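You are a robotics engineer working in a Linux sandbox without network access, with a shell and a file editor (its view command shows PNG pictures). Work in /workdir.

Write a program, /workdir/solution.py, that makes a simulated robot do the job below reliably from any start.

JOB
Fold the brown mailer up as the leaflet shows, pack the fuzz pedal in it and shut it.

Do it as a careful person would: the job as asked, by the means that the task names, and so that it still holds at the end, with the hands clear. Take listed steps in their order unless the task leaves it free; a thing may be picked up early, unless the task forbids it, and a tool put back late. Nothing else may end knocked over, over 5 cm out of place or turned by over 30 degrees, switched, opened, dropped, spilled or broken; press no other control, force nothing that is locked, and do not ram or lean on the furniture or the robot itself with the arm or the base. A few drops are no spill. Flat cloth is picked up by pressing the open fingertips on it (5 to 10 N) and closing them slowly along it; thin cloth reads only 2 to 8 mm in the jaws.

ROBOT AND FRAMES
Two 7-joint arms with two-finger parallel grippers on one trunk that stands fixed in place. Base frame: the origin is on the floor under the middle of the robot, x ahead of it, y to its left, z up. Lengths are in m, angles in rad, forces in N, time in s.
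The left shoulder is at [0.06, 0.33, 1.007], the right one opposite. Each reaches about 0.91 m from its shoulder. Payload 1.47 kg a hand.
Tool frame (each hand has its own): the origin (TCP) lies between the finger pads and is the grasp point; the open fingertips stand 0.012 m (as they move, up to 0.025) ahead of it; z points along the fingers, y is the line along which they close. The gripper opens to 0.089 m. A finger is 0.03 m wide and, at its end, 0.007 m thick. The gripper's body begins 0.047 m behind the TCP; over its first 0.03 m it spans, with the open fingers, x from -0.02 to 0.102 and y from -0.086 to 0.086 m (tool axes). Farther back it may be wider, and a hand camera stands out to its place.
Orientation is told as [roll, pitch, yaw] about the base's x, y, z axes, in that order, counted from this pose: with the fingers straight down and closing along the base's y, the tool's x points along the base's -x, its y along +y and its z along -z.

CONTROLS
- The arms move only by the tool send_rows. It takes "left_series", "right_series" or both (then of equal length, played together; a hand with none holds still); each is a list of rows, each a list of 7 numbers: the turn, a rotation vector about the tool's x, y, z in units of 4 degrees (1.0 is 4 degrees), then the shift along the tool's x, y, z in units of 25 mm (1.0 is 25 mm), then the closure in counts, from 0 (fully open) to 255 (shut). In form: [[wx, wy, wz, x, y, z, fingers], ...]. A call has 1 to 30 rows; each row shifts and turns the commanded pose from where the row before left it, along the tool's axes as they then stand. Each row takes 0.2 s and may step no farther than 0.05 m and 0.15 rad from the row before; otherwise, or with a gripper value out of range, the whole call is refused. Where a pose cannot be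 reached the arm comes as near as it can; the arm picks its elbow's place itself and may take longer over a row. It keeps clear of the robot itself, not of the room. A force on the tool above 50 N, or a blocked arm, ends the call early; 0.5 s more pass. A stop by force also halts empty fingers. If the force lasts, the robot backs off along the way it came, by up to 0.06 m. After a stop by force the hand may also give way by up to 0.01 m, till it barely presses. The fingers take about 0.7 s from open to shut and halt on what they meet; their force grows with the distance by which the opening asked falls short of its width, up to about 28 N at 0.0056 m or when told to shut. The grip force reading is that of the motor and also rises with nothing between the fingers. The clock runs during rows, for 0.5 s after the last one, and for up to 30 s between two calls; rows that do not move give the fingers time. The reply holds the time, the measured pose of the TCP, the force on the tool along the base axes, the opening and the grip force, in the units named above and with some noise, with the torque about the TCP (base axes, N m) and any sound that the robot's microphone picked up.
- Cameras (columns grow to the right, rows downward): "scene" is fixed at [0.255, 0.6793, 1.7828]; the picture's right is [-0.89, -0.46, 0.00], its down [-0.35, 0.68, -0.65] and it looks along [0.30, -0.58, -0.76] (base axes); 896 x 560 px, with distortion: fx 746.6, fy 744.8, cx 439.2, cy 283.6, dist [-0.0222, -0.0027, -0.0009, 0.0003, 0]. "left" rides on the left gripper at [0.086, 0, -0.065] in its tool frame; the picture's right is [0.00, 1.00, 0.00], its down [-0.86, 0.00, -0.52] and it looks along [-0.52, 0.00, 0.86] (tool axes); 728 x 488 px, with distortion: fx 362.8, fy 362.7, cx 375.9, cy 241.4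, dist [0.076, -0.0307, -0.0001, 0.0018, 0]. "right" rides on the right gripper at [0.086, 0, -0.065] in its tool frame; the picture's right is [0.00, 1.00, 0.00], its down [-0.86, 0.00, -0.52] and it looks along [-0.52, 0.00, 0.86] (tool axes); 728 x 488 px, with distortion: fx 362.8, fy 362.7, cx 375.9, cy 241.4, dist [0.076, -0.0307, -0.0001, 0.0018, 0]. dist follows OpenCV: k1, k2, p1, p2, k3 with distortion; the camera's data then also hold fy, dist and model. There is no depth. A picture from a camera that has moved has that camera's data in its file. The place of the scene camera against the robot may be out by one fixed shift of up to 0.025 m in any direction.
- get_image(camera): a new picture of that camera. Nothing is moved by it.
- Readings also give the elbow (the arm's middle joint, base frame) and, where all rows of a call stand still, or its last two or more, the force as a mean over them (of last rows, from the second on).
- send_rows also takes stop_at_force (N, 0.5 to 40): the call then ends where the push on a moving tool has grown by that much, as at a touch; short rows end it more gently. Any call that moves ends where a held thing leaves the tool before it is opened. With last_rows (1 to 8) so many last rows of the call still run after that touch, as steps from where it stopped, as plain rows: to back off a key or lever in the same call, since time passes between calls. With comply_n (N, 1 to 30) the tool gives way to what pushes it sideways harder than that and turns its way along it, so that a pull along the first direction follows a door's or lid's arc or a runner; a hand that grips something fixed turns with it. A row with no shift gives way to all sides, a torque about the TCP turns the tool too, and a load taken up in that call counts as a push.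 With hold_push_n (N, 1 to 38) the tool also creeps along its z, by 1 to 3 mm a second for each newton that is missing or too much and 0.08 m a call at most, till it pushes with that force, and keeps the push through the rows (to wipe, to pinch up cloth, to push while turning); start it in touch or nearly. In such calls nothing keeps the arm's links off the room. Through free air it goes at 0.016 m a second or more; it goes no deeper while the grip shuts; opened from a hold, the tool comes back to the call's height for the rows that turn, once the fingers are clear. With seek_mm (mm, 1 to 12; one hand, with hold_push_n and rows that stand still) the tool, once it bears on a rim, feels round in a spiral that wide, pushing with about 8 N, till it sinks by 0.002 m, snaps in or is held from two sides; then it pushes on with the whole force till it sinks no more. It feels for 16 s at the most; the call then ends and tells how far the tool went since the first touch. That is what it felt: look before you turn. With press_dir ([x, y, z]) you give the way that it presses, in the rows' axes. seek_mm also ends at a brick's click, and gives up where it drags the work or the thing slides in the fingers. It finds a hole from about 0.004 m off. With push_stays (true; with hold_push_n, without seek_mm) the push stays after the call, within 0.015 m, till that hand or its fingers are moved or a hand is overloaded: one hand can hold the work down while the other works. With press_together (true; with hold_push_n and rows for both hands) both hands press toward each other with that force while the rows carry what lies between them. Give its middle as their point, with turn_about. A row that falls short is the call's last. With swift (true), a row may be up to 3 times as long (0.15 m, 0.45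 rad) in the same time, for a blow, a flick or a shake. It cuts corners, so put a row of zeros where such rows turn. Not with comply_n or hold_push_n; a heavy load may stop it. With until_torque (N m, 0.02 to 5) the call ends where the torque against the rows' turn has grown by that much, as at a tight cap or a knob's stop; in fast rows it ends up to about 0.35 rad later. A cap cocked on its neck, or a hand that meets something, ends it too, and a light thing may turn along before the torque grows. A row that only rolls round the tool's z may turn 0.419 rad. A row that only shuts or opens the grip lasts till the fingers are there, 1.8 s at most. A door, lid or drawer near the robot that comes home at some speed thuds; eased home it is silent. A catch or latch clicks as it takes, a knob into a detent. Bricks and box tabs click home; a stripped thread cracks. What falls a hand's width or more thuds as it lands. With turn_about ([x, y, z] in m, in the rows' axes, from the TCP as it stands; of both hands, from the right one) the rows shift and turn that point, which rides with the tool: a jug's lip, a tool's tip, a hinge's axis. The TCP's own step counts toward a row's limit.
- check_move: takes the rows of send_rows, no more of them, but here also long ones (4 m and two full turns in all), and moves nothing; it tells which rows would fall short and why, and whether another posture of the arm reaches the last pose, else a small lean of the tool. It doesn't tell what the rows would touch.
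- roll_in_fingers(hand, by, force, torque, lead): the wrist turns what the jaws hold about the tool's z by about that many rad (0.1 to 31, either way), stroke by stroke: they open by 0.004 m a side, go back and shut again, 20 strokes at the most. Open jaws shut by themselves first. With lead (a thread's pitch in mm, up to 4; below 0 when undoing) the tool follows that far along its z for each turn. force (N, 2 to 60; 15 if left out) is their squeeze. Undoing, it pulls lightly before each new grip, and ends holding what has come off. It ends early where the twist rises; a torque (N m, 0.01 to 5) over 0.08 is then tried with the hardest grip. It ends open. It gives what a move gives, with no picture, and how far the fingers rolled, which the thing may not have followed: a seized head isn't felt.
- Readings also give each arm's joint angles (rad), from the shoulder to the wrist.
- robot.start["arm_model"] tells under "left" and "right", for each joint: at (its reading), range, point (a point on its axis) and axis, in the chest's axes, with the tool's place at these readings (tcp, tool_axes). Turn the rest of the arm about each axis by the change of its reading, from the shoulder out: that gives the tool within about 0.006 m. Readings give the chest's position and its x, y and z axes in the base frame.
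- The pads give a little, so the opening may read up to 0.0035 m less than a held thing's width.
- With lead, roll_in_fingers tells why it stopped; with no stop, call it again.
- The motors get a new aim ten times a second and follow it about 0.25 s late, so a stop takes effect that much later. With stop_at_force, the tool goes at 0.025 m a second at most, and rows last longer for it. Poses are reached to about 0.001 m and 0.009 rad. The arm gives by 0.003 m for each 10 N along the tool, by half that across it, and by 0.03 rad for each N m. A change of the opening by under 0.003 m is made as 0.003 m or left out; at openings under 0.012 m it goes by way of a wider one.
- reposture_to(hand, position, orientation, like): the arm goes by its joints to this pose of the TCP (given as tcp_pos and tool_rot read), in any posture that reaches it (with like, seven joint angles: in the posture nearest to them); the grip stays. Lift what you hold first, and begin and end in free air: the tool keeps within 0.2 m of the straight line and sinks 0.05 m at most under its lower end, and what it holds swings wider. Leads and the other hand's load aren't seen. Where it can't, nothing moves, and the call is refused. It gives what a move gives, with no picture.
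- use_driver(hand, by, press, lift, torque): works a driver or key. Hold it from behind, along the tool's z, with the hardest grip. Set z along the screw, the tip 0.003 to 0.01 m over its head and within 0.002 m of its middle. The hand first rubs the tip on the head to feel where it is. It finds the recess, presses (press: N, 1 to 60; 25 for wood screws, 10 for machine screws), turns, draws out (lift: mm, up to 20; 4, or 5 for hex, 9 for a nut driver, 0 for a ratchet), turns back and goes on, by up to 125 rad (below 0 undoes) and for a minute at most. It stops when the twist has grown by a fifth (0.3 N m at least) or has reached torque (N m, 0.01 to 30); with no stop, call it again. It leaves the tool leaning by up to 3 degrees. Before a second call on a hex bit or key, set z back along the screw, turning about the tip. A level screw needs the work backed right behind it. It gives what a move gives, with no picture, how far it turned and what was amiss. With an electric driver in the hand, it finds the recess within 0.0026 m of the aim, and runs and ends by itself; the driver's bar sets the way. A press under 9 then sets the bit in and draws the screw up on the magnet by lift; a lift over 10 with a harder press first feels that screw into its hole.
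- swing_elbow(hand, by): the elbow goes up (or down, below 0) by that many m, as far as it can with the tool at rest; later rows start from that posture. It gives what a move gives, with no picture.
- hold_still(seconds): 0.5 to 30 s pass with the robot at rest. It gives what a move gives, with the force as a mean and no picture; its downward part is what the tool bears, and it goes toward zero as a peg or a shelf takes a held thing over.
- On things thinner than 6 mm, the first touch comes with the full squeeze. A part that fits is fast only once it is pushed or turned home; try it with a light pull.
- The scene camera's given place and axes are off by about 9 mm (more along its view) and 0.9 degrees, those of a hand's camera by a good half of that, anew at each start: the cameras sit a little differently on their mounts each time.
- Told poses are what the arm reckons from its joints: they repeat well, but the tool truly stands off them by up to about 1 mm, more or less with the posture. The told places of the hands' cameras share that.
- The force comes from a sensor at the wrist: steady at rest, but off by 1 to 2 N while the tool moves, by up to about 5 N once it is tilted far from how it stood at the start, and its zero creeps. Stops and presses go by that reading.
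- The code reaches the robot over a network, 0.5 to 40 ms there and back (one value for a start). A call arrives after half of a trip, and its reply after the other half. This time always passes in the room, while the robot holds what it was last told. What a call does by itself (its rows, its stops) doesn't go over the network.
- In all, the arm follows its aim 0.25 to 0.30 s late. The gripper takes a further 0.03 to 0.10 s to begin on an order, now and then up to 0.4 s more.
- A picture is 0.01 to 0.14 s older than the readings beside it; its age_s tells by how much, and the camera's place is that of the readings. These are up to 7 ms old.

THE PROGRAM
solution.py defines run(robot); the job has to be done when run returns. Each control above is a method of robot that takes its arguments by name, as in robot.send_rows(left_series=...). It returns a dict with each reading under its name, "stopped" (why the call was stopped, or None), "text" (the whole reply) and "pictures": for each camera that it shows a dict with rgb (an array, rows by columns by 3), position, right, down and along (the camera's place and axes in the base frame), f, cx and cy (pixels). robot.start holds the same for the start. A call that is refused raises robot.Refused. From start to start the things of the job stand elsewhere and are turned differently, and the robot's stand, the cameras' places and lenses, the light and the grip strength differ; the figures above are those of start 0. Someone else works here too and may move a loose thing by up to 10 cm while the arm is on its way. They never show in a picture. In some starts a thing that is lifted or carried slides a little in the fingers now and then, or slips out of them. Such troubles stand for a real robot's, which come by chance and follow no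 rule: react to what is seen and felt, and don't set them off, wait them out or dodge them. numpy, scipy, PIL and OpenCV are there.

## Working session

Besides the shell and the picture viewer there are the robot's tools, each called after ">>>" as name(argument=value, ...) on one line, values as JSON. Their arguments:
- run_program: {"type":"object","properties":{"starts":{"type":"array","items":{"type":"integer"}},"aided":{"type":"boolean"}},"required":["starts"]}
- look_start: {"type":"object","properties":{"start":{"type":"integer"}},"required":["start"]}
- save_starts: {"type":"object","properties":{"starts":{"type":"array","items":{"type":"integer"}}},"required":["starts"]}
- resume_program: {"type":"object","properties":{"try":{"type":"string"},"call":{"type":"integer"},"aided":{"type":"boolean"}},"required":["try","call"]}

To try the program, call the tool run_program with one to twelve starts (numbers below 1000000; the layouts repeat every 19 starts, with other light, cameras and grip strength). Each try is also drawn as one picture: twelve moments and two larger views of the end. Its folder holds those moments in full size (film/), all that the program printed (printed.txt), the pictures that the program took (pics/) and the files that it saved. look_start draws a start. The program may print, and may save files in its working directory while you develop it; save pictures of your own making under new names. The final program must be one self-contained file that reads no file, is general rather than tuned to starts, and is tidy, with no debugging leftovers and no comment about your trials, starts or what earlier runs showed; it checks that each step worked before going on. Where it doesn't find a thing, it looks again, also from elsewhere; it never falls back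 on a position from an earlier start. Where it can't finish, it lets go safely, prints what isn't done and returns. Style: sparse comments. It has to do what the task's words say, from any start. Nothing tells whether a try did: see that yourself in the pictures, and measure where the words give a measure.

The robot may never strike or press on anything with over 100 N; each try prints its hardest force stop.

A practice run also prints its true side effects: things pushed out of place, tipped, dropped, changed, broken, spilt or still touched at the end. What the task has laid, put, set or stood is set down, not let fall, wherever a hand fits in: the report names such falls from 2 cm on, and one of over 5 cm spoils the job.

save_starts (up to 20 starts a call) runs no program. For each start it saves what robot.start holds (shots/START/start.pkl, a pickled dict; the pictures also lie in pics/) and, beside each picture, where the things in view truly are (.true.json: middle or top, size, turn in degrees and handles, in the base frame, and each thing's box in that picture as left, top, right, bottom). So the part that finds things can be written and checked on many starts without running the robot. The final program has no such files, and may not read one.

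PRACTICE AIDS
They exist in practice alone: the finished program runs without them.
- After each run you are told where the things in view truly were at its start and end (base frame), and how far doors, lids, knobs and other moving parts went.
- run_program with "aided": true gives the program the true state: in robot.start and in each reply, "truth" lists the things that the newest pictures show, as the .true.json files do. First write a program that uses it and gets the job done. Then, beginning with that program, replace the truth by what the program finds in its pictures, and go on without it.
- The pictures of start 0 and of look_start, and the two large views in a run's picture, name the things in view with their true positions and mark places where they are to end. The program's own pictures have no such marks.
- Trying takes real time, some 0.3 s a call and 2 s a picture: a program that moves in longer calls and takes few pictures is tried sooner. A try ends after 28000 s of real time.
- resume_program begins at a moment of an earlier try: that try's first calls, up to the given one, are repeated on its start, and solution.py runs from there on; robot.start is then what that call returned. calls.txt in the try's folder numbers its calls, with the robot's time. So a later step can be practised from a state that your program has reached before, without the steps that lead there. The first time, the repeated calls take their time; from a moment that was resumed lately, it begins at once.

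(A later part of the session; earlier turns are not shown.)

>>> run_program(starts=[1,2,4,7,8,9,10,12,13,14,16,18], aided=true)

```text
start 1: the program ran to its end; ended at 932 s after 565 calls; force stops 0; side effects: none; picture: runs/043_start1/film.png
truly, at the start (base frame, m): brown mailer middle [0.459, 0.183, 0.732], turned -73.0 degrees; fuzz pedal middle [0.682, 0.021, 0.745], turned 100.0 degrees; brown mailer inside top [0.463, 0.184, 0.733], turned -73.0 degrees; brown mailer left wall top middle [0.419, 0.311, 0.732], turned to -0.0 degrees (shut 90.0, open 0.0); brown mailer left outer wall middle [0.428, 0.281, 0.732], turned to -0.0 degrees (shut 90.0, open 0.0); brown mailer left inner wall middle [0.41, 0.34, 0.732], turned to 0.0 degrees (shut 90.0, open 0.0); brown mailer left back ear middle [0.499, 0.291, 0.732], turned to 0.0 degrees (shut 90.0, open 0.0); brown mailer left front ear middle [0.365, 0.249, 0.732], turned to -0.0 degrees (shut 90.0, open 0.0); black piano key middle [0.447, 0.436, 0.744], turned -88.0 degrees; brown mailer left lid wing middle [0.569, 0.305, 0.732], turned to -0.0 degrees (shut 90.0, open 0.0); brown mailer back wall middle [0.528, 0.204, 0.732], turned to -0.1 degrees (shut 90.0, open 0.0); brown mailer front wall middle [0.392, 0.161, 0.732], turned to -0.0 degrees (shut 90.0, open 0.0); g piano key middle [0.459, 0.488, 0.738], turned -93.0 degrees; brown mailer lid middle [0.594, 0.225, 0.732], turned to -0.0 degrees (shut 90.0, open 0.0); key rail middle [0.615, 0.42, 0.739], turned -2.0 degrees; e piano key middle [0.459, 0.54, 0.738], turned -87.0 degrees
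truly, at the end (base frame, m): brown mailer middle [0.442, 0.086, 0.731], turned -92.0 degrees; fuzz pedal middle [0.439, 0.086, 0.748], turned -90.0 degrees; brown mailer inside top [0.446, 0.086, 0.733], turned -92.0 degrees; brown mailer right wall top middle [0.44, 0.013, 0.787], turned to 80.9 degrees (shut 90.0, open 0.0); brown mailer left wall top middle [0.444, 0.159, 0.787], turned to 81.9 degrees (shut 90.0, open 0.0); brown mailer right outer wall middle [0.44, 0.01, 0.759], turned to 89.5 degrees (shut 90.0, open 0.0); brown mailer left outer wall middle [0.445, 0.162, 0.759], turned to 89.5 degrees (shut 90.0, open 0.0); brown mailer right inner wall middle [0.44, 0.017, 0.761], turned to 98.2 degrees (shut 90.0, open 0.0); brown mailer right lid wing middle [0.442, 0.023, 0.765], turned to 93.6 degrees (shut 90.0, open 0.0); brown mailer left inner wall middle [0.444, 0.155, 0.761], turned to 97.3 degrees (shut 90.0, open 0.0); brown mailer right back ear middle [0.464, 0.013, 0.757], turned to 89.3 degrees (shut 90.0, open 0.0); brown mailer left lid wing middle [0.446, 0.148, 0.765], turned to 96.9 degrees (shut 90.0, open 0.0); brown mailer right front ear middle [0.414, 0.014, 0.757], turned to 89.3 degrees (shut 90.0, open 0.0); black piano key middle [0.447, 0.436, 0.744], turned -88.0 degrees; brown mailer lid middle [0.443, 0.086, 0.785], turned to 91.5 degrees (shut 90.0, open 0.0); brown mailer back wall middle [0.485, 0.085, 0.759], turned to 91.1 degrees (shut 90.0, open 0.0)
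truly, parts that move: brown mailer left wall top turns from 90 (shut) to 0 (open) degrees: -0 at the start, -0 to 99.2 on the way, 81.9 at the end; brown mailer left outer wall turns from 90 (shut) to 0 (open) degrees: -0 at the start, -0 to 90.5 on the way, 89.5 at the end; brown mailer left inner wall turns from 90 (shut) to 0 (open) degrees: 0 at the start, 0 to 109.2 on the way, 97.3 at the end; brown mailer left back ear turns from 90 (shut) to 0 (open) degrees: 0 at the start, -2.6 to 144.2 on the way, 89.3 at the end; brown mailer left front ear turns from 90 (shut) to 0 (open) degrees: -0 at the start, -8.3 to 148.3 on the way, 89.3 at the end; brown mailer left lid wing turns from 90 (shut) to 0 (open) degrees: -0 at the start, -0 to 172 on the way, 96.9 at the end; brown mailer back wall turns from 90 (shut) to 0 (open) degrees: -0.1 at the start, -0.1 to 137.1 on the way, 91.1 at the end; brown mailer front wall turns from 90 (shut) to 0 (open) degrees: -0 at the start, -0 to 139 on the way, 89.3 at the end
[470] END ok 931.8

start 2: the program ran to its end; ended at 950 s after 584 calls; force stops 0; side effects: none; picture: runs/043_start2/film.png
truly, at the start (base frame, m): brown mailer middle [0.529, 0.031, 0.732], turned 141.0 degrees; fuzz pedal middle [0.624, -0.17, 0.745], turned 11.0 degrees; brown mailer inside top [0.527, 0.027, 0.733], turned 141.0 degrees; brown mailer right inner wall middle [0.401, 0.134, 0.732], turned to 0.0 degrees (shut 90.0, open 0.0); brown mailer right wall top middle [0.425, 0.115, 0.732], turned to -0.0 degrees (shut 90.0, open 0.0); brown mailer right front ear middle [0.502, 0.142, 0.732], turned to -0.0 degrees (shut 90.0, open 0.0); brown mailer right outer wall middle [0.449, 0.095, 0.732],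 turned to -0.0 degrees (shut 90.0, open 0.0); black piano key middle [0.397, 0.336, 0.744], turned -88.0 degrees; brown mailer tuck flap middle [0.399, -0.131, 0.732], turned to 0.0 degrees (shut 90.0, open 0.0); brown mailer left lid wing middle [0.506, -0.132, 0.732], turned to -0.0 degrees (shut 90.0, open 0.0); brown mailer right back ear middle [0.415, 0.033, 0.732], turned to -0.0 degrees (shut 90.0, open 0.0); brown mailer lid middle [0.441, -0.08, 0.732], turned to -0.0 degrees (shut 90.0, open 0.0); key rail middle [0.565, 0.32, 0.739], turned -2.0 degrees; brown mailer front wall middle [0.574, 0.086, 0.732], turned to -0.0 degrees (shut 90.0, open 0.0); g piano key middle [0.409, 0.388, 0.738], turned -93.0 degrees; brown mailer right lid wing middle [0.375, -0.027, 0.732], turned to -0.0 degrees (shut 90.0, open 0.0)
truly, at the end (base frame, m): brown mailer middle [0.433, 0.019, 0.731], turned -89.0 degrees; fuzz pedal middle [0.432, 0.019, 0.748], turned -89.0 degrees; brown mailer inside top [0.437, 0.019, 0.733], turned -89.0 degrees; brown mailer right wall top middle [0.435, -0.054, 0.787], turned to 81.2 degrees (shut 90.0, open 0.0); brown mailer left wall top middle [0.432, 0.091, 0.787], turned to 81.8 degrees (shut 90.0, open 0.0); brown mailer right outer wall middle [0.435, -0.057, 0.759], turned to 89.5 degrees (shut 90.0, open 0.0); brown mailer left outer wall middle [0.432, 0.095, 0.759], turned to 89.5 degrees (shut 90.0, open 0.0); brown mailer right inner wall middle [0.434, -0.05, 0.761], turned to 98.0 degrees (shut 90.0, open 0.0); brown mailer right lid wing middle [0.436, -0.044, 0.765], turned to 95.3 degrees (shut 90.0, open 0.0); brown mailer right back ear middle [0.459, -0.053, 0.757], turned to 89.3 degrees (shut 90.0, open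 0.0); brown mailer left inner wall middle [0.432, 0.088, 0.761], turned to 97.4 degrees (shut 90.0, open 0.0); brown mailer left lid wing middle [0.434, 0.081, 0.765], turned to 95.3 degrees (shut 90.0, open 0.0); brown mailer right front ear middle [0.409, -0.054, 0.757], turned to 89.3 degrees (shut 90.0, open 0.0); brown mailer lid middle [0.434, 0.019, 0.785], turned to 91.5 degrees (shut 90.0, open 0.0); key rail middle [0.565, 0.32, 0.739], turned -2.0 degrees; brown mailer back wall middle [0.477, 0.019, 0.759], turned to 91.0 degrees (shut 90.0, open 0.0)
truly, parts that move: brown mailer right inner wall turns from 90 (shut) to 0 (open) degrees: 0 at the start, -0.1 to 109.1 on the way, 98 at the end; brown mailer right wall top turns from 90 (shut) to 0 (open) degrees: -0 at the start, -0.1 to 99.3 on the way, 81.2 at the end; brown mailer right front ear turns from 90 (shut) to 0 (open) degrees: -0 at the start, -7.3 to 150.8 on the way, 89.3 at the end; brown mailer right outer wall turns from 90 (shut) to 0 (open) degrees: -0 at the start, -0.1 to 90.5 on the way, 89.5 at the end; brown mailer tuck flap turns from 90 (shut) to 0 (open) degrees: 0 at the start, -1.5 to 112.2 on the way, 88 at the end; brown mailer left lid wing turns from 90 (shut) to 0 (open) degrees: -0 at the start, -0 to 172 on the way, 95.3 at the end; brown mailer right back ear turns from 90 (shut) to 0 (open) degrees: -0 at the start, -2.8 to 144.9 on the way, 89.3 at the end; brown mailer lid turns from 90 (shut) to 0 (open) degrees: -0 at the start, -87.2 to 91.5 on the way, 91.5 at the end
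[483] END ok 949.9

start 4: the program ran to its end; ended at 1109 s after 673 calls; force stops 0; side effects: none; picture: runs/043_start4/film.png
truly, at the start (base frame, m): brown mailer middle [0.563, 0.05, 0.732], turned -114.0 degrees; fuzz pedal middle [0.676, -0.148, 0.745], turned 35.0 degrees; brown mailer inside top [0.567, 0.049, 0.733], turned -114.0 degrees; brown mailer right inner wall middle [0.498, -0.1, 0.732], turned to 0.0 degrees (shut 90.0, open 0.0); brown mailer right wall top middle [0.51, -0.073, 0.732], turned to -0.0 degrees (shut 90.0, open 0.0); black piano key middle [0.497, 0.336, 0.744], turned -88.0 degrees; brown mailer left front ear middle [0.536, 0.162, 0.732], turned to -0.0 degrees (shut 90.0, open 0.0); brown mailer right outer wall middle [0.522, -0.045, 0.732], turned to -0.0 degrees (shut 90.0, open 0.0); brown mailer right front ear middle [0.463, -0.005, 0.732], turned to -0.0 degrees (shut 90.0, open 0.0); brown mailer front wall middle [0.498, 0.079, 0.732], turned to -0.0 degrees (shut 90.0, open 0.0); brown mailer right back ear middle [0.591, -0.061, 0.732], turned to -0.0 degrees (shut 90.0, open 0.0); g piano key middle [0.509, 0.388, 0.738], turned -93.0 degrees; brown mailer left outer wall middle [0.605, 0.145, 0.732], turned to -0.0 degrees (shut 90.0, open 0.0); brown mailer left wall top middle [0.617, 0.174, 0.732], turned to -0.0 degrees (shut 90.0, open 0.0); brown mailer left inner wall middle [0.629, 0.201, 0.732], turned to 0.0 degrees (shut 90.0, open 0.0); e piano key middle [0.509, 0.44, 0.738], turned -87.0 degrees
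truly, at the end (base frame, m): brown mailer middle [0.491, 0.027, 0.731], turned -90.0 degrees; fuzz pedal middle [0.488, 0.029, 0.748], turned -90.0 degrees; brown mailer inside top [0.495, 0.027, 0.733], turned -90.0 degrees; brown mailer left lid wing middle [0.55, 0.087, 0.83], turned to 103.3 degrees (shut 90.0, open 0.0); brown mailer left wall top middle [0.491, 0.1, 0.787], turned to 82.2 degrees (shut 90.0, open 0.0); key rail middle [0.665, 0.32, 0.739], turned -2.0 degrees; brown mailer left outer wall middle [0.491, 0.103, 0.759], turned to 89.5 degrees (shut 90.0, open 0.0); brown mailer left inner wall middle [0.491, 0.096, 0.761], turned to 97.0 degrees (shut 90.0, open 0.0); brown mailer right lid wing middle [0.564, -0.057, 0.817], turned to 0.4 degrees (shut 90.0, open 0.0); brown mailer tuck flap middle [0.59, 0.027, 0.871], turned to 52.6 degrees (shut 90.0, open 0.0); brown mailer right wall top middle [0.491, -0.045, 0.787], turned to 81.4 degrees (shut 90.0, open 0.0); brown mailer lid middle [0.564, 0.027, 0.817], turned to -44.4 degrees (shut 90.0, open 0.0); brown mailer right outer wall middle [0.491, -0.049, 0.759], turned to 89.5 degrees (shut 90.0, open 0.0); brown mailer right front ear middle [0.466, -0.045, 0.757], turned to 89.3 degrees (shut 90.0, open 0.0); brown mailer right inner wall middle [0.491, -0.042, 0.761], turned to 97.8 degrees (shut 90.0, open 0.0); brown mailer right back ear middle [0.516, -0.045, 0.757], turned to 89.3 degrees (shut 90.0, open 0.0)
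truly, parts that move: brown mailer right inner wall turns from 90 (shut) to 0 (open) degrees: 0 at the start, 0 to 108.2 on the way, 97.8 at the end; brown mailer right wall top turns from 90 (shut) to 0 (open) degrees: -0 at the start, -0 to 99.5 on the way, 81.4 at the end; brown mailer left front ear turns from 90 (shut) to 0 (open) degrees: -0 at the start, -14.1 to 155.2 on the way, 89.3 at the end; brown mailer right outer wall turns from 90 (shut) to 0 (open) degrees: -0 at the start, -0.1 to 90.5 on the way, 89.5 at the end; brown mailer right front ear turns from 90 (shut) to 0 (open) degrees: -0 at the start, -14.1 to 149.3 on the way, 89.3 at the end; brown mailer front wall turns from 90 (shut) to 0 (open) degrees: -0 at the start, -0 to 141.8 on the way, 90.2 at the end; brown mailer right back ear turns from 90 (shut) to 0 (open) degrees: -0 at the start, -2.8 to 147.6 on the way, 89.3 at the end; brown mailer left outer wall turns from 90 (shut) to 0 (open) degrees: -0 at the start, -0 to 90.5 on the way, 89.5 at the end
[437] Could not yet fold the left wing of the lid: the crease doesn't hold
[495] Could not yet fold the left wing of the lid: the crease doesn't hold
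[553] Could not yet fold the left wing of the lid: the crease doesn't hold
[560] TROUBLE could not fold the left wing of the lid

start 7: the program ran to its end; ended at 1034 s after 631 calls; force stops 0; side effects: none; picture: runs/043_start7/film.png
truly, at the start (base frame, m): brown mailer middle [0.583, 0.098, 0.732], turned -55.0 degrees; fuzz pedal middle [0.644, -0.131, 0.745], turned 76.0 degrees; brown mailer inside top [0.586, 0.1, 0.733], turned -55.0 degrees; black piano key middle [0.497, 0.336, 0.744], turned -88.0 degrees; brown mailer left inner wall middle [0.489, 0.232, 0.732], turned to 0.0 degrees (shut 90.0, open 0.0); brown mailer left wall top middle [0.506, 0.208, 0.732], turned to -0.0 degrees (shut 90.0, open 0.0); g piano key middle [0.509, 0.388, 0.738], turned -93.0 degrees; brown mailer left outer wall middle [0.524, 0.183, 0.732], turned to -0.0 degrees (shut 90.0, open 0.0); brown mailer left front ear middle [0.474, 0.132, 0.732], turned to -0.0 degrees (shut 90.0, open 0.0); brown mailer left back ear middle [0.588, 0.212, 0.732], turned to 0.0 degrees (shut 90.0, open 0.0); e piano key middle [0.509, 0.44, 0.738], turned -87.0 degrees; brown mailer left lid wing middle [0.651, 0.247, 0.732], turned to -0.0 degrees (shut 90.0, open 0.0); key rail middle [0.665, 0.32, 0.739], turned -2.0 degrees; b piano key middle [0.509, 0.492, 0.738], turned -93.0 degrees; brown mailer front wall middle [0.525, 0.057, 0.732], turned to -0.0 degrees (shut 90.0, open 0.0); brown mailer back wall middle [0.642, 0.138, 0.732], turned to -0.1 degrees (shut 90.0, open 0.0)
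truly, at the end (base frame, m): brown mailer middle [0.483, 0.021, 0.731], turned -89.0 degrees; fuzz pedal middle [0.481, 0.016, 0.748], turned -89.0 degrees; brown mailer inside top [0.487, 0.021, 0.733], turned -89.0 degrees; brown mailer left wall top middle [0.482, 0.093, 0.787], turned to 81.9 degrees (shut 90.0, open 0.0); brown mailer right wall top middle [0.485, -0.052, 0.787], turned to 80.7 degrees (shut 90.0, open 0.0); brown mailer left outer wall middle [0.482, 0.097, 0.759], turned to 89.5 degrees (shut 90.0, open 0.0); brown mailer right outer wall middle [0.485, -0.055, 0.759], turned to 89.6 degrees (shut 90.0, open 0.0); brown mailer left inner wall middle [0.482, 0.09, 0.761], turned to 97.2 degrees (shut 90.0, open 0.0); brown mailer left lid wing middle [0.484, 0.084, 0.765], turned to 94.9 degrees (shut 90.0, open 0.0); brown mailer right inner wall middle [0.485, -0.048, 0.761], turned to 98.5 degrees (shut 90.0, open 0.0); brown mailer right back ear middle [0.509, -0.051, 0.757], turned to 89.3 degrees (shut 90.0, open 0.0); brown mailer right lid wing middle [0.486, -0.04, 0.765], turned to 99.8 degrees (shut 90.0, open 0.0); brown mailer right front ear middle [0.459, -0.052, 0.757], turned to 89.3 degrees (shut 90.0, open 0.0); black piano key middle [0.497, 0.336, 0.744], turned -88.0 degrees; brown mailer lid middle [0.484, 0.021, 0.785], turned to 91.5 degrees (shut 90.0, open 0.0); g piano key middle [0.509, 0.388, 0.738], turned -93.0 degrees
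truly, parts that move: brown mailer left inner wall turns from 90 (shut) to 0 (open) degrees: 0 at the start, 0 to 109.1 on the way, 97.2 at the end; brown mailer left wall top turns from 90 (shut) to 0 (open) degrees: -0 at the start, -0 to 99.1 on the way, 81.9 at the end; brown mailer left outer wall turns from 90 (shut) to 0 (open) degrees: -0 at the start, -0 to 90.5 on the way, 89.5 at the end; brown mailer left front ear turns from 90 (shut) to 0 (open) degrees: -0 at the start, -12.4 to 148.6 on the way, 89.3 at the end; brown mailer left back ear turns from 90 (shut) to 0 (open) degrees: 0 at the start, -2.6 to 145.3 on the way, 89.3 at the end; brown mailer left lid wing turns from 90 (shut) to 0 (open) degrees: -0 at the start, -0 to 172 on the way, 94.9 at the end; brown mailer front wall turns from 90 (shut) to 0 (open) degrees: -0 at the start, -0 to 141 on the way, 89.3 at the end; brown mailer back wall turns from 90 (shut) to 0 (open) degrees: -0.1 at the start, -0.1 to 137 on the way, 91.1 at the end
[525] END ok 1034.5

start 8: the program ran to its end; ended at 938 s after 591 calls; force stops 0; side effects: none; picture: runs/043_start8/film.png
truly, at the start (base frame, m): brown mailer middle [0.532, 0.079, 0.732], turned -10.0 degrees; fuzz pedal middle [0.771, 0.002, 0.745], turned -41.0 degrees; brown mailer inside top [0.532, 0.083, 0.733], turned -10.0 degrees; brown mailer tuck flap middle [0.567, 0.284, 0.732], turned to 0.0 degrees (shut 90.0, open 0.0); brown mailer lid middle [0.556, 0.219, 0.732], turned to -0.0 degrees (shut 90.0, open 0.0); brown mailer left lid wing middle [0.473, 0.232, 0.732], turned to -0.0 degrees (shut 90.0, open 0.0); brown mailer right lid wing middle [0.639, 0.204, 0.732], turned to -0.0 degrees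 (shut 90.0, open 0.0); black piano key middle [0.497, 0.486, 0.744], turned -88.0 degrees; brown mailer back wall middle [0.544, 0.15, 0.732], turned to -0.1 degrees (shut 90.0, open 0.0); brown mailer left back ear middle [0.454, 0.163, 0.732], turned to 0.0 degrees (shut 90.0, open 0.0); key rail middle [0.665, 0.47, 0.739], turned -2.0 degrees; brown mailer left front ear middle [0.43, 0.026, 0.732], turned to -0.0 degrees (shut 90.0, open 0.0); brown mailer front wall middle [0.52, 0.009, 0.732], turned to -0.0 degrees (shut 90.0, open 0.0); brown mailer right back ear middle [0.633, 0.132, 0.732], turned to -0.0 degrees (shut 90.0, open 0.0); g piano key middle [0.509, 0.538, 0.738], turned -93.0 degrees; brown mailer right front ear middle [0.61, -0.005, 0.732], turned to -0.0 degrees (shut 90.0, open 0.0)
truly, at the end (base frame, m): brown mailer middle [0.492, 0.134, 0.731], turned -90.0 degrees; fuzz pedal middle [0.49, 0.132, 0.748], turned -90.0 degrees; brown mailer inside top [0.496, 0.134, 0.733], turned -90.0 degrees; brown mailer right wall top middle [0.492, 0.061, 0.787], turned to 81.8 degrees (shut 90.0, open 0.0); brown mailer left wall top middle [0.492, 0.207, 0.787], turned to 81.1 degrees (shut 90.0, open 0.0); brown mailer right outer wall middle [0.492, 0.058, 0.759], turned to 89.5 degrees (shut 90.0, open 0.0); brown mailer left outer wall middle [0.492, 0.21, 0.759], turned to 89.5 degrees (shut 90.0, open 0.0); brown mailer right inner wall middle [0.492, 0.065, 0.761], turned to 97.4 degrees (shut 90.0, open 0.0); brown mailer left inner wall middle [0.492, 0.203, 0.761], turned to 98.1 degrees (shut 90.0, open 0.0); brown mailer right lid wing middle [0.494, 0.071, 0.765], turned to 95.5 degrees (shut 90.0, open 0.0); brown mailer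 left lid wing middle [0.494, 0.197, 0.765], turned to 95.5 degrees (shut 90.0, open 0.0); brown mailer right back ear middle [0.517, 0.061, 0.757], turned to 89.3 degrees (shut 90.0, open 0.0); brown mailer right front ear middle [0.466, 0.061, 0.757], turned to 89.3 degrees (shut 90.0, open 0.0); brown mailer lid middle [0.493, 0.134, 0.785], turned to 91.5 degrees (shut 90.0, open 0.0); brown mailer back wall middle [0.535, 0.134, 0.759], turned to 91.0 degrees (shut 90.0, open 0.0); brown mailer tuck flap middle [0.451, 0.134, 0.759], turned to 88.0 degrees (shut 90.0, open 0.0)
truly, parts that move: brown mailer tuck flap turns from 90 (shut) to 0 (open) degrees: 0 at the start, -1.5 to 108.9 on the way, 88 at the end; brown mailer lid turns from 90 (shut) to 0 (open) degrees: -0 at the start, -88.3 to 91.5 on the way, 91.5 at the end; brown mailer left lid wing turns from 90 (shut) to 0 (open) degrees: -0 at the start, -0 to 172 on the way, 95.5 at the end; brown mailer right lid wing turns from 90 (shut) to 0 (open) degrees: -0 at the start, -0 to 172 on the way, 95.5 at the end; brown mailer back wall turns from 90 (shut) to 0 (open) degrees: -0.1 at the start, -0.1 to 137.2 on the way, 91 at the end; brown mailer left back ear turns from 90 (shut) to 0 (open) degrees: 0 at the start, -2.8 to 142 on the way, 89.3 at the end; brown mailer left front ear turns from 90 (shut) to 0 (open) degrees: -0 at the start, -10.3 to 149.7 on the way, 89.3 at the end; brown mailer front wall turns from 90 (shut) to 0 (open) degrees: -0 at the start, -0 to 140 on the way, 89.3 at the end
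[493] END ok 938.0

start 9: the program ran to its end; ended at 902 s after 567 calls; force stops 0; side effects: none; picture: runs/043_start9/film.png
truly, at the start (base frame, m): brown mailer middle [0.574, 0.036, 0.732], turned -61.0 degrees; fuzz pedal middle [0.769, -0.068, 0.745], turned -4.0 degrees; brown mailer inside top [0.577, 0.038, 0.733], turned -61.0 degrees; brown mailer left inner wall middle [0.494, 0.18, 0.732], turned to 0.0 degrees (shut 90.0, open 0.0); brown mailer left wall top middle [0.509, 0.154, 0.732], turned to -0.0 degrees (shut 90.0, open 0.0); brown mailer right front ear middle [0.556, -0.077, 0.732], turned to -0.0 degrees (shut 90.0, open 0.0); brown mailer left outer wall middle [0.524, 0.127, 0.732], turned to -0.0 degrees (shut 90.0, open 0.0); brown mailer left front ear middle [0.468, 0.083, 0.732], turned to -0.0 degrees (shut 90.0, open 0.0); brown mailer left back ear middle [0.591, 0.15, 0.732], turned to 0.0 degrees (shut 90.0, open 0.0); brown mailer front wall middle [0.511, 0.002, 0.732], turned to -0.0 degrees (shut 90.0, open 0.0); black piano key middle [0.497, 0.436, 0.744], turned -88.0 degrees; brown mailer right wall top middle [0.638, -0.081, 0.732], turned to -0.0 degrees (shut 90.0, open 0.0); brown mailer right outer wall middle [0.624, -0.054, 0.732], turned to -0.1 degrees (shut 90.0, open 0.0); brown mailer right inner wall middle [0.653, -0.107, 0.732], turned to 0.0 degrees (shut 90.0, open 0.0); brown mailer left lid wing middle [0.656, 0.178, 0.732], turned to -0.0 degrees (shut 90.0, open 0.0); brown mailer back wall middle [0.636, 0.071, 0.732], turned to -0.1 degrees (shut 90.0, open 0.0)
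truly, at the end (base frame, m): brown mailer middle [0.488, 0.1, 0.731], turned -93.0 degrees; fuzz pedal middle [0.487, 0.101, 0.748], turned -93.0 degrees; brown mailer inside top [0.492, 0.1, 0.733], turned -93.0 degrees; brown mailer left wall top middle [0.491, 0.173, 0.787], turned to 81.6 degrees (shut 90.0, open 0.0); brown mailer right wall top middle [0.485, 0.028, 0.787], turned to 81.3 degrees (shut 90.0, open 0.0); brown mailer left outer wall middle [0.491, 0.176, 0.759], turned to 89.5 degrees (shut 90.0, open 0.0); brown mailer right outer wall middle [0.484, 0.024, 0.759], turned to 89.5 degrees (shut 90.0, open 0.0); brown mailer left inner wall middle [0.491, 0.169, 0.761], turned to 97.6 degrees (shut 90.0, open 0.0); brown mailer left lid wing middle [0.492, 0.163, 0.765], turned to 95.0 degrees (shut 90.0, open 0.0); brown mailer right inner wall middle [0.485, 0.031, 0.761], turned to 97.9 degrees (shut 90.0, open 0.0); brown mailer right lid wing middle [0.487, 0.037, 0.765], turned to 94.5 degrees (shut 90.0, open 0.0); brown mailer right back ear middle [0.509, 0.027, 0.757], turned to 89.3 degrees (shut 90.0, open 0.0); brown mailer right front ear middle [0.459, 0.029, 0.757], turned to 89.3 degrees (shut 90.0, open 0.0); brown mailer lid middle [0.488, 0.1, 0.784], turned to 91.5 degrees (shut 90.0, open 0.0); brown mailer back wall middle [0.531, 0.098, 0.759], turned to 91.1 degrees (shut 90.0, open 0.0); brown mailer tuck flap middle [0.447, 0.102, 0.759], turned to 88.0 degrees (shut 90.0, open 0.0)
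truly, parts that move: brown mailer left inner wall turns from 90 (shut) to 0 (open) degrees: 0 at the start, 0 to 108.6 on the way, 97.6 at the end; brown mailer left wall top turns from 90 (shut) to 0 (open) degrees: -0 at the start, -0.1 to 99 on the way, 81.6 at the end; brown mailer right front ear turns from 90 (shut) to 0 (open) degrees: -0 at the start, -5.3 to 150.4 on the way, 89.3 at the end; brown mailer left outer wall turns from 90 (shut) to 0 (open) degrees: -0 at the start, -0 to 90.5 on the way, 89.5 at the end; brown mailer left front ear turns from 90 (shut) to 0 (open) degrees: -0 at the start, -5.3 to 148.5 on the way, 89.3 at the end; brown mailer left back ear turns from 90 (shut) to 0 (open) degrees: 0 at the start, -2.6 to 144.2 on the way, 89.3 at the end; brown mailer front wall turns from 90 (shut) to 0 (open) degrees: -0 at the start, -0 to 137.5 on the way, 89.3 at the end; brown mailer right wall top turns from 90 (shut) to 0 (open) degrees: -0 at the start, -0 to 99.1 on the way, 81.3 at the end
[313] Could not yet pack the pedal: the right hand was stopped: stopped in row 7 (right hand): the held thing left the tool; the commanded pose is now the measured one
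[475] END ok 902.3

start 10: the program ran to its end; ended at 883 s after 557 calls; force stops 0; side effects: none; picture: runs/043_start10/film.png
truly, at the start (base frame, m): brown mailer middle [0.493, -0.113, 0.732], turned -102.0 degrees; fuzz pedal middle [0.707, -0.193, 0.748], turned -35.0 degrees; brown mailer inside top [0.497, -0.114, 0.733], turned -102.0 degrees; brown mailer right inner wall middle [0.458, -0.274, 0.732], turned to -0.0 degrees (shut 90.0, open 0.0); brown mailer right wall top middle [0.464, -0.244, 0.732], turned to -0.0 degrees (shut 90.0, open 0.0); brown mailer left front ear middle [0.445, -0.009, 0.732], turned to -0.0 degrees (shut 90.0, open 0.0); brown mailer right outer wall middle [0.471, -0.214, 0.732], turned to 0.0 degrees (shut 90.0, open 0.0); brown mailer right front ear middle [0.405, -0.187, 0.732], turned to 0.0 degrees (shut 90.0, open 0.0); brown mailer left inner wall middle [0.529, 0.047, 0.732], turned to -0.0 degrees (shut 90.0, open 0.0); brown mailer left wall top middle [0.522, 0.018, 0.732], turned to -0.0 degrees (shut 90.0, open 0.0); brown mailer left outer wall middle [0.516, -0.012, 0.732], turned to -0.0 degrees (shut 90.0, open 0.0); brown mailer right back ear middle [0.542, -0.217, 0.731], turned to 0.0 degrees (shut 90.0, open 0.0); brown mailer front wall middle [0.424, -0.098, 0.732], turned to 0.0 degrees (shut 90.0, open 0.0); black piano key middle [0.497, 0.286, 0.744], turned -88.0 degrees; brown mailer right lid wing middle [0.613, -0.226, 0.732], turned to 0.0 degrees (shut 90.0, open 0.0); brown mailer left back ear middle [0.581, -0.039, 0.732], turned to 0.0 degrees (shut 90.0, open 0.0)
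truly, at the end (base frame, m): brown mailer middle [0.498, 0.007, 0.731], turned -91.0 degrees; fuzz pedal middle [0.496, 0.007, 0.748], turned -91.0 degrees; brown mailer inside top [0.502, 0.007, 0.733], turned -91.0 degrees; brown mailer left wall top middle [0.498, 0.08, 0.787], turned to 81.7 degrees (shut 90.0, open 0.0); brown mailer right wall top middle [0.497, -0.066, 0.787], turned to 81.3 degrees (shut 90.0, open 0.0); brown mailer left outer wall middle [0.498, 0.083, 0.759], turned to 89.5 degrees (shut 90.0, open 0.0); brown mailer right outer wall middle [0.497, -0.069, 0.759], turned to 89.5 degrees (shut 90.0, open 0.0); brown mailer left inner wall middle [0.498, 0.076, 0.761], turned to 97.5 degrees (shut 90.0, open 0.0); brown mailer right inner wall middle [0.497, -0.062, 0.761], turned to 97.8 degrees (shut 90.0, open 0.0); brown mailer left lid wing middle [0.5, 0.07, 0.765], turned to 94.5 degrees (shut 90.0, open 0.0); brown mailer right lid wing middle [0.499, -0.056, 0.765], turned to 94.6 degrees (shut 90.0, open 0.0); brown mailer right back ear middle [0.522, -0.066, 0.757], turned to 89.3 degrees (shut 90.0, open 0.0); brown mailer right front ear middle [0.471, -0.065, 0.757], turned to 89.3 degrees (shut 90.0, open 0.0); brown mailer lid middle [0.498, 0.007, 0.785], turned to 91.5 degrees (shut 90.0, open 0.0); key rail middle [0.665, 0.27, 0.739], turned -2.0 degrees; brown mailer back wall middle [0.541, 0.006, 0.759], turned to 91.0 degrees (shut 90.0, open 0.0)
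truly, parts that move: brown mailer right inner wall turns from 90 (shut) to 0 (open) degrees: -0 at the start, -0 to 109.4 on the way, 97.8 at the end; brown mailer right wall top turns from 90 (shut) to 0 (open) degrees: -0 at the start, -0 to 99.4 on the way, 81.3 at the end; brown mailer left front ear turns from 90 (shut) to 0 (open) degrees: -0 at the start, -9 to 150 on the way, 89.3 at the end; brown mailer right outer wall turns from 90 (shut) to 0 (open) degrees: 0 at the start, -0.1 to 90.5 on the way, 89.5 at the end; brown mailer right front ear turns from 90 (shut) to 0 (open) degrees: 0 at the start, -9 to 147.9 on the way, 89.3 at the end; brown mailer left inner wall turns from 90 (shut) to 0 (open) degrees: -0 at the start, -0 to 109.6 on the way, 97.5 at the end; brown mailer left wall top turns from 90 (shut) to 0 (open) degrees: -0 at the start, -0 to 99.4 on the way, 81.7 at the end; brown mailer left outer wall turns from 90 (shut) to 0 (open) degrees: -0 at the start, -0 to 90.4 on the way, 89.5 at the end
[464] END ok 883.4

start 12: the program ran to its end; ended at 984 s after 599 calls; force stops 1, the hardest at 50 N; side effects: none; picture: runs/043_start12/film.png
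truly, at the start (base frame, m): brown mailer middle [0.567, 0.166, 0.732], turned 149.0 degrees; fuzz pedal middle [0.773, -0.009, 0.745], turned -16.0 degrees; brown mailer inside top [0.565, 0.163, 0.733], turned 149.0 degrees; brown mailer tuck flap middle [0.46, -0.012, 0.732], turned to 0.0 degrees (shut 90.0, open 0.0); brown mailer left lid wing middle [0.566, 0.002, 0.732], turned to -0.0 degrees (shut 90.0, open 0.0); brown mailer lid middle [0.494, 0.045, 0.732], turned to -0.0 degrees (shut 90.0, open 0.0); brown mailer right inner wall middle [0.426, 0.251, 0.732], turned to 0.0 degrees (shut 90.0, open 0.0); brown mailer right lid wing middle [0.422, 0.088, 0.732], turned to -0.0 degrees (shut 90.0, open 0.0); brown mailer left back ear middle [0.609, 0.059, 0.732], turned to 0.0 degrees (shut 90.0, open 0.0); brown mailer right wall top middle [0.452, 0.235, 0.732], turned to -0.0 degrees (shut 90.0, open 0.0); brown mailer back wall middle [0.53, 0.105, 0.732], turned to -0.1 degrees (shut 90.0, open 0.0); brown mailer right outer wall middle [0.478, 0.219, 0.732], turned to -0.0 degrees (shut 90.0, open 0.0); brown mailer right back ear middle [0.453, 0.153, 0.732], turned to -0.0 degrees (shut 90.0, open 0.0); brown mailer right front ear middle [0.525, 0.273, 0.732], turned to -0.0 degrees (shut 90.0, open 0.0); black piano key middle [0.447, 0.486, 0.744], turned -88.0 degrees; brown mailer left outer wall middle [0.656, 0.113, 0.732], turned to -0.0 degrees (shut 90.0, open 0.0)
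truly, at the end (base frame, m): brown mailer middle [0.441, 0.139, 0.731], turned -91.0 degrees; fuzz pedal middle [0.439, 0.139, 0.748], turned -91.0 degrees; brown mailer inside top [0.445, 0.139, 0.733], turned -91.0 degrees; brown mailer left wall top middle [0.443, 0.212, 0.787], turned to 80.9 degrees (shut 90.0, open 0.0); brown mailer right wall top middle [0.44, 0.066, 0.787], turned to 80.7 degrees (shut 90.0, open 0.0); brown mailer left outer wall middle [0.443, 0.215, 0.759], turned to 89.6 degrees (shut 90.0, open 0.0); brown mailer right outer wall middle [0.44, 0.063, 0.759], turned to 89.6 degrees (shut 90.0, open 0.0); brown mailer left inner wall middle [0.443, 0.208, 0.761], turned to 98.2 degrees (shut 90.0, open 0.0); brown mailer left lid wing middle [0.445, 0.202, 0.765], turned to 95.4 degrees (shut 90.0, open 0.0); brown mailer right inner wall middle [0.44, 0.07, 0.761], turned to 98.5 degrees (shut 90.0, open 0.0); brown mailer right lid wing middle [0.442, 0.077, 0.765], turned to 96.3 degrees (shut 90.0, open 0.0); brown mailer right back ear middle [0.464, 0.066, 0.757], turned to 89.3 degrees (shut 90.0, open 0.0); brown mailer right front ear middle [0.414, 0.067, 0.757], turned to 89.3 degrees (shut 90.0, open 0.0); brown mailer lid middle [0.442, 0.139, 0.785], turned to 91.5 degrees (shut 90.0, open 0.0); brown mailer back wall middle [0.485, 0.138, 0.759], turned to 91.0 degrees (shut 90.0, open 0.0); brown mailer tuck flap middle [0.4, 0.14, 0.759], turned to 88.0 degrees (shut 90.0, open 0.0)
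truly, parts that move: brown mailer tuck flap turns from 90 (shut) to 0 (open) degrees: 0 at the start, -1.6 to 109.9 on the way, 88 at the end; brown mailer left lid wing turns from 90 (shut) to 0 (open) degrees: -0 at the start, -0 to 172 on the way, 95.4 at the end; brown mailer lid turns from 90 (shut) to 0 (open) degrees: -0 at the start, -86 to 91.5 on the way, 91.5 at the end; brown mailer right inner wall turns from 90 (shut) to 0 (open) degrees: 0 at the start, -0.1 to 109 on the way, 98.5 at the end; brown mailer right lid wing turns from 90 (shut) to 0 (open) degrees: -0 at the start, -0 to 172 on the way, 96.3 at the end; brown mailer left back ear turns from 90 (shut) to 0 (open) degrees: 0 at the start, -2.6 to 144.4 on the way, 89.3 at the end; brown mailer right wall top turns from 90 (shut) to 0 (open) degrees: -0 at the start, -0.1 to 99.4 on the way, 80.7 at the end; brown mailer back wall turns from 90 (shut) to 0 (open) degrees: -0.1 at the start, -0.1 to 137 on the way, 91 at the end
[29] Could not yet slide the blank to the table's edge: the left hand was stopped: stopped in row 18 (left hand): the force on the tool passed its limit at 50 N (the readings are from after the stop); the 
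[500] END ok 984.2

start 13: the program ran to its end; ended at 861 s after 540 calls; force stops 0; side effects: none; picture: runs/043_start13/film.png
truly, at the start (base frame, m): brown mailer middle [0.488, -0.015, 0.732], turned -78.0 degrees; fuzz pedal middle [0.597, -0.142, 0.747], turned 108.0 degrees; brown mailer inside top [0.492, -0.014, 0.733], turned -78.0 degrees; brown mailer right inner wall middle [0.521, -0.176, 0.732], turned to -0.0 degrees (shut 90.0, open 0.0); brown mailer right wall top middle [0.515, -0.147, 0.732], turned to -0.0 degrees (shut 90.0, open 0.0); brown mailer right front ear middle [0.438, -0.119, 0.732], turned to -0.0 degrees (shut 90.0, open 0.0); brown mailer left inner wall middle [0.454, 0.146, 0.732], turned to -0.0 degrees (shut 90.0, open 0.0); brown mailer right outer wall middle [0.509, -0.117, 0.732], turned to -0.0 degrees (shut 90.0, open 0.0); brown mailer left wall top middle [0.46, 0.116, 0.732], turned to -0.0 degrees (shut 90.0, open 0.0); key rail middle [0.565, 0.32, 0.739], turned -2.0 degrees; brown mailer left outer wall middle [0.467, 0.086, 0.732], turned to -0.0 degrees (shut 90.0, open 0.0); brown mailer left back ear middle [0.537, 0.088, 0.732], turned to 0.0 degrees (shut 90.0, open 0.0); black piano key middle [0.397, 0.336, 0.744], turned -88.0 degrees; brown mailer right back ear middle [0.575, -0.09, 0.731], turned to -0.0 degrees (shut 90.0, open 0.0); brown mailer left lid wing middle [0.609, 0.096, 0.732], turned to 0.0 degrees (shut 90.0, open 0.0); brown mailer left front ear middle [0.401, 0.06, 0.732], turned to -0.0 degrees (shut 90.0, open 0.0)
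truly, at the end (base frame, m): brown mailer middle [0.438, 0.017, 0.731], turned -91.0 degrees; fuzz pedal middle [0.437, 0.019, 0.748], turned 88.0 degrees; brown mailer inside top [0.442, 0.017, 0.733], turned -91.0 degrees; brown mailer right wall top middle [0.437, -0.056, 0.787], turned to 82.1 degrees (shut 90.0, open 0.0); brown mailer left wall top middle [0.44, 0.09, 0.787], turned to 81.2 degrees (shut 90.0, open 0.0); brown mailer right outer wall middle [0.437, -0.059, 0.759], turned to 89.5 degrees (shut 90.0, open 0.0); brown mailer left outer wall middle [0.44, 0.093, 0.759], turned to 89.5 degrees (shut 90.0, open 0.0); brown mailer right inner wall middle [0.437, -0.052, 0.761], turned to 97.1 degrees (shut 90.0, open 0.0); brown mailer right lid wing middle [0.439, -0.046, 0.765], turned to 95.4 degrees (shut 90.0, open 0.0); brown mailer right back ear middle [0.462, -0.056, 0.757], turned to 89.3 degrees (shut 90.0, open 0.0); brown mailer left inner wall middle [0.44, 0.086, 0.761], turned to 97.9 degrees (shut 90.0, open 0.0); brown mailer left lid wing middle [0.442, 0.08, 0.765], turned to 94.5 degrees (shut 90.0, open 0.0); brown mailer right front ear middle [0.412, -0.055, 0.757], turned to 89.3 degrees (shut 90.0, open 0.0); key rail middle [0.565, 0.32, 0.739], turned -2.0 degrees; brown mailer lid middle [0.439, 0.017, 0.784], turned to 91.5 degrees (shut 90.0, open 0.0); brown mailer back wall middle [0.482, 0.016, 0.759], turned to 91.1 degrees (shut 90.0, open 0.0)
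truly, parts that move: brown mailer right inner wall turns from 90 (shut) to 0 (open) degrees: -0 at the start, -0 to 108.4 on the way, 97.1 at the end; brown mailer right wall top turns from 90 (shut) to 0 (open) degrees: -0 at the start, -0 to 98.8 on the way, 82.1 at the end; brown mailer right front ear turns from 90 (shut) to 0 (open) degrees: -0 at the start, -16.1 to 152.1 on the way, 89.3 at the end; brown mailer left inner wall turns from 90 (shut) to 0 (open) degrees: -0 at the start, -0.1 to 109.3 on the way, 97.9 at the end; brown mailer right outer wall turns from 90 (shut) to 0 (open) degrees: -0 at the start, -0.1 to 90.5 on the way, 89.5 at the end; brown mailer left wall top turns from 90 (shut) to 0 (open) degrees: -0 at the start, -0.1 to 99.7 on the way, 81.2 at the end; brown mailer left outer wall turns from 90 (shut) to 0 (open) degrees: -0 at the start, -0 to 90.5 on the way, 89.5 at the end; brown mailer left back ear turns from 90 (shut) to 0 (open) degrees: 0 at the start, -2.9 to 145.1 on the way, 89.3 at the end
[449] END ok 860.8

start 14: the program ran to its end; ended at 959 s after 602 calls; force stops 0; side effects: none; picture: runs/043_start14/film.png
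truly, at the start (base frame, m): brown mailer middle [0.483, 0.05, 0.732], turned -23.0 degrees; fuzz pedal middle [0.582, -0.154, 0.745], turned -1.0 degrees; brown mailer inside top [0.484, 0.054, 0.733], turned -23.0 degrees; brown mailer lid middle [0.537, 0.181, 0.732], turned to -0.0 degrees (shut 90.0, open 0.0); brown mailer left lid wing middle [0.46, 0.213, 0.732], turned to -0.0 degrees (shut 90.0, open 0.0); brown mailer tuck flap middle [0.563, 0.241, 0.732], turned to 0.0 degrees (shut 90.0, open 0.0); brown mailer back wall middle [0.51, 0.116, 0.732], turned to -0.1 degrees (shut 90.0, open 0.0); brown mailer left back ear middle [0.426, 0.15, 0.732], turned to 0.0 degrees (shut 90.0, open 0.0); brown mailer right lid wing middle [0.615, 0.148, 0.732], turned to -0.0 degrees (shut 90.0, open 0.0); key rail middle [0.565, 0.32, 0.739], turned -2.0 degrees; brown mailer right back ear middle [0.594, 0.079, 0.732], turned to -0.0 degrees (shut 90.0, open 0.0); brown mailer left outer wall middle [0.387, 0.09, 0.732], turned to -0.0 degrees (shut 90.0, open 0.0); black piano key middle [0.397, 0.336, 0.744], turned -88.0 degrees; brown mailer left wall top middle [0.359, 0.102, 0.732], turned to -0.0 degrees (shut 90.0, open 0.0); brown mailer right outer wall middle [0.578, 0.01, 0.732], turned to -0.0 degrees (shut 90.0, open 0.0); brown mailer left inner wall middle [0.331, 0.113, 0.732], turned to -0.0 degrees (shut 90.0, open 0.0)
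truly, at the end (base frame, m): brown mailer middle [0.432, 0.019, 0.731], turned -89.0 degrees; fuzz pedal middle [0.429, 0.019, 0.748], turned -89.0 degrees; brown mailer inside top [0.436, 0.019, 0.733], turned -89.0 degrees; brown mailer left wall top middle [0.432, 0.092, 0.787], turned to 82.5 degrees (shut 90.0, open 0.0); brown mailer right wall top middle [0.433, -0.054, 0.787], turned to 81.0 degrees (shut 90.0, open 0.0); brown mailer left outer wall middle [0.432, 0.095, 0.759], turned to 89.5 degrees (shut 90.0, open 0.0); brown mailer left inner wall middle [0.432, 0.088, 0.761], turned to 96.7 degrees (shut 90.0, open 0.0); brown mailer right outer wall middle [0.433, -0.057, 0.759], turned to 89.5 degrees (shut 90.0, open 0.0); brown mailer left lid wing middle [0.434, 0.082, 0.765], turned to 95.5 degrees (shut 90.0, open 0.0); brown mailer right inner wall middle [0.433, -0.05, 0.761], turned to 98.2 degrees (shut 90.0, open 0.0); brown mailer right lid wing middle [0.435, -0.044, 0.765], turned to 93.6 degrees (shut 90.0, open 0.0); brown mailer right back ear middle [0.458, -0.053, 0.757], turned to 89.3 degrees (shut 90.0, open 0.0); brown mailer right front ear middle [0.408, -0.054, 0.757], turned to 89.3 degrees (shut 90.0, open 0.0); black piano key middle [0.397, 0.336, 0.744], turned -88.0 degrees; brown mailer lid middle [0.433, 0.019, 0.785], turned to 91.5 degrees (shut 90.0, open 0.0); key rail middle [0.565, 0.32, 0.739], turned -2.0 degrees
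truly, parts that move: brown mailer lid turns from 90 (shut) to 0 (open) degrees: -0 at the start, -85.9 to 91.5 on the way, 91.5 at the end; brown mailer left lid wing turns from 90 (shut) to 0 (open) degrees: -0 at the start, -0 to 172 on the way, 95.5 at the end; brown mailer tuck flap turns from 90 (shut) to 0 (open) degrees: 0 at the start, -1.6 to 112.2 on the way, 88 at the end; brown mailer back wall turns from 90 (shut) to 0 (open) degrees: -0.1 at the start, -0.1 to 137 on the way, 90.9 at the end; brown mailer left back ear turns from 90 (shut) to 0 (open) degrees: 0 at the start, -2.5 to 144.5 on the way, 89.3 at the end; brown mailer right lid wing turns from 90 (shut) to 0 (open) degrees: -0 at the start, -0 to 172 on the way, 93.6 at the end; brown mailer right back ear turns from 90 (shut) to 0 (open) degrees: -0 at the start, -3 to 143.2 on the way, 89.3 at the end; brown mailer left outer wall turns from 90 (shut) to 0 (open) degrees: -0 at the start, -0 to 90.5 on the way, 89.5 at the end
[499] END ok 959.2

start 16: the program ran to its end; ended at 827 s after 511 calls; force stops 0; side effects: none; picture: runs/043_start16/film.png
truly, at the start (base frame, m): brown mailer middle [0.513, 0.227, 0.732], turned -97.0 degrees; fuzz pedal middle [0.596, 0.067, 0.745], turned 15.0 degrees; brown mailer inside top [0.517, 0.226, 0.733], turned -97.0 degrees; brown mailer right inner wall middle [0.493, 0.063, 0.732], turned to 0.0 degrees (shut 90.0, open 0.0); brown mailer right wall top middle [0.497, 0.093, 0.732], turned to -0.0 degrees (shut 90.0, open 0.0); brown mailer right outer wall middle [0.501, 0.124, 0.732], turned to -0.0 degrees (shut 90.0, open 0.0); brown mailer left front ear middle [0.455, 0.326, 0.732], turned to -0.0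 degrees (shut 90.0, open 0.0); brown mailer right front ear middle [0.433, 0.144, 0.732], turned to -0.0 degrees (shut 90.0, open 0.0); brown mailer left outer wall middle [0.525, 0.329, 0.732], turned to -0.0 degrees (shut 90.0, open 0.0); brown mailer left wall top middle [0.529, 0.36, 0.732], turned to -0.0 degrees (shut 90.0, open 0.0); brown mailer front wall middle [0.442, 0.235, 0.732], turned to -0.0 degrees (shut 90.0, open 0.0); brown mailer right back ear middle [0.571, 0.128, 0.732], turned to -0.0 degrees (shut 90.0, open 0.0); brown mailer left inner wall middle [0.533, 0.39, 0.732], turned to 0.0 degrees (shut 90.0, open 0.0); black piano key middle [0.447, 0.486, 0.744], turned -88.0 degrees; brown mailer left back ear middle [0.593, 0.309, 0.732], turned to 0.0 degrees (shut 90.0, open 0.0); brown mailer right lid wing middle [0.643, 0.126, 0.732], turned to -0.0 degrees (shut 90.0, open 0.0)
truly, at the end (base frame, m): brown mailer middle [0.427, 0.157, 0.731], turned -98.0 degrees; fuzz pedal middle [0.445, -0.02, 0.745], turned -89.0 degrees; brown mailer inside top [0.431, 0.157, 0.733], turned -98.0 degrees; brown mailer left lid wing middle [0.511, 0.231, 0.817], turned to 0.3 degrees (shut 90.0, open 0.0); brown mailer left wall top middle [0.437, 0.23, 0.787], turned to 83.0 degrees (shut 90.0, open 0.0); brown mailer tuck flap middle [0.545, 0.142, 0.866], turned to -1.5 degrees (shut 90.0, open 0.0); brown mailer left outer wall middle [0.437, 0.233, 0.759], turned to 89.5 degrees (shut 90.0, open 0.0); brown mailer left inner wall middle [0.436, 0.226, 0.761], turned to 96.2 degrees (shut 90.0, open 0.0); brown mailer left front ear middle [0.412, 0.233, 0.757], turned to 89.3 degrees (shut 90.0, open 0.0); brown mailer lid middle [0.5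, 0.148, 0.818], turned to -42.3 degrees (shut 90.0, open 0.0); brown mailer left back ear middle [0.462, 0.226, 0.758], turned to 89.3 degrees (shut 90.0, open 0.0); black piano key middle [0.447, 0.486, 0.744], turned -88.0 degrees; brown mailer front wall middle [0.383, 0.163, 0.759], turned to 90.0 degrees (shut 90.0, open 0.0); brown mailer back wall middle [0.471, 0.152, 0.759], turned to 89.4 degrees (shut 90.0, open 0.0); g piano key middle [0.459, 0.538, 0.738], turned -93.0 degrees; key rail middle [0.615, 0.47, 0.739], turned -2.0 degrees
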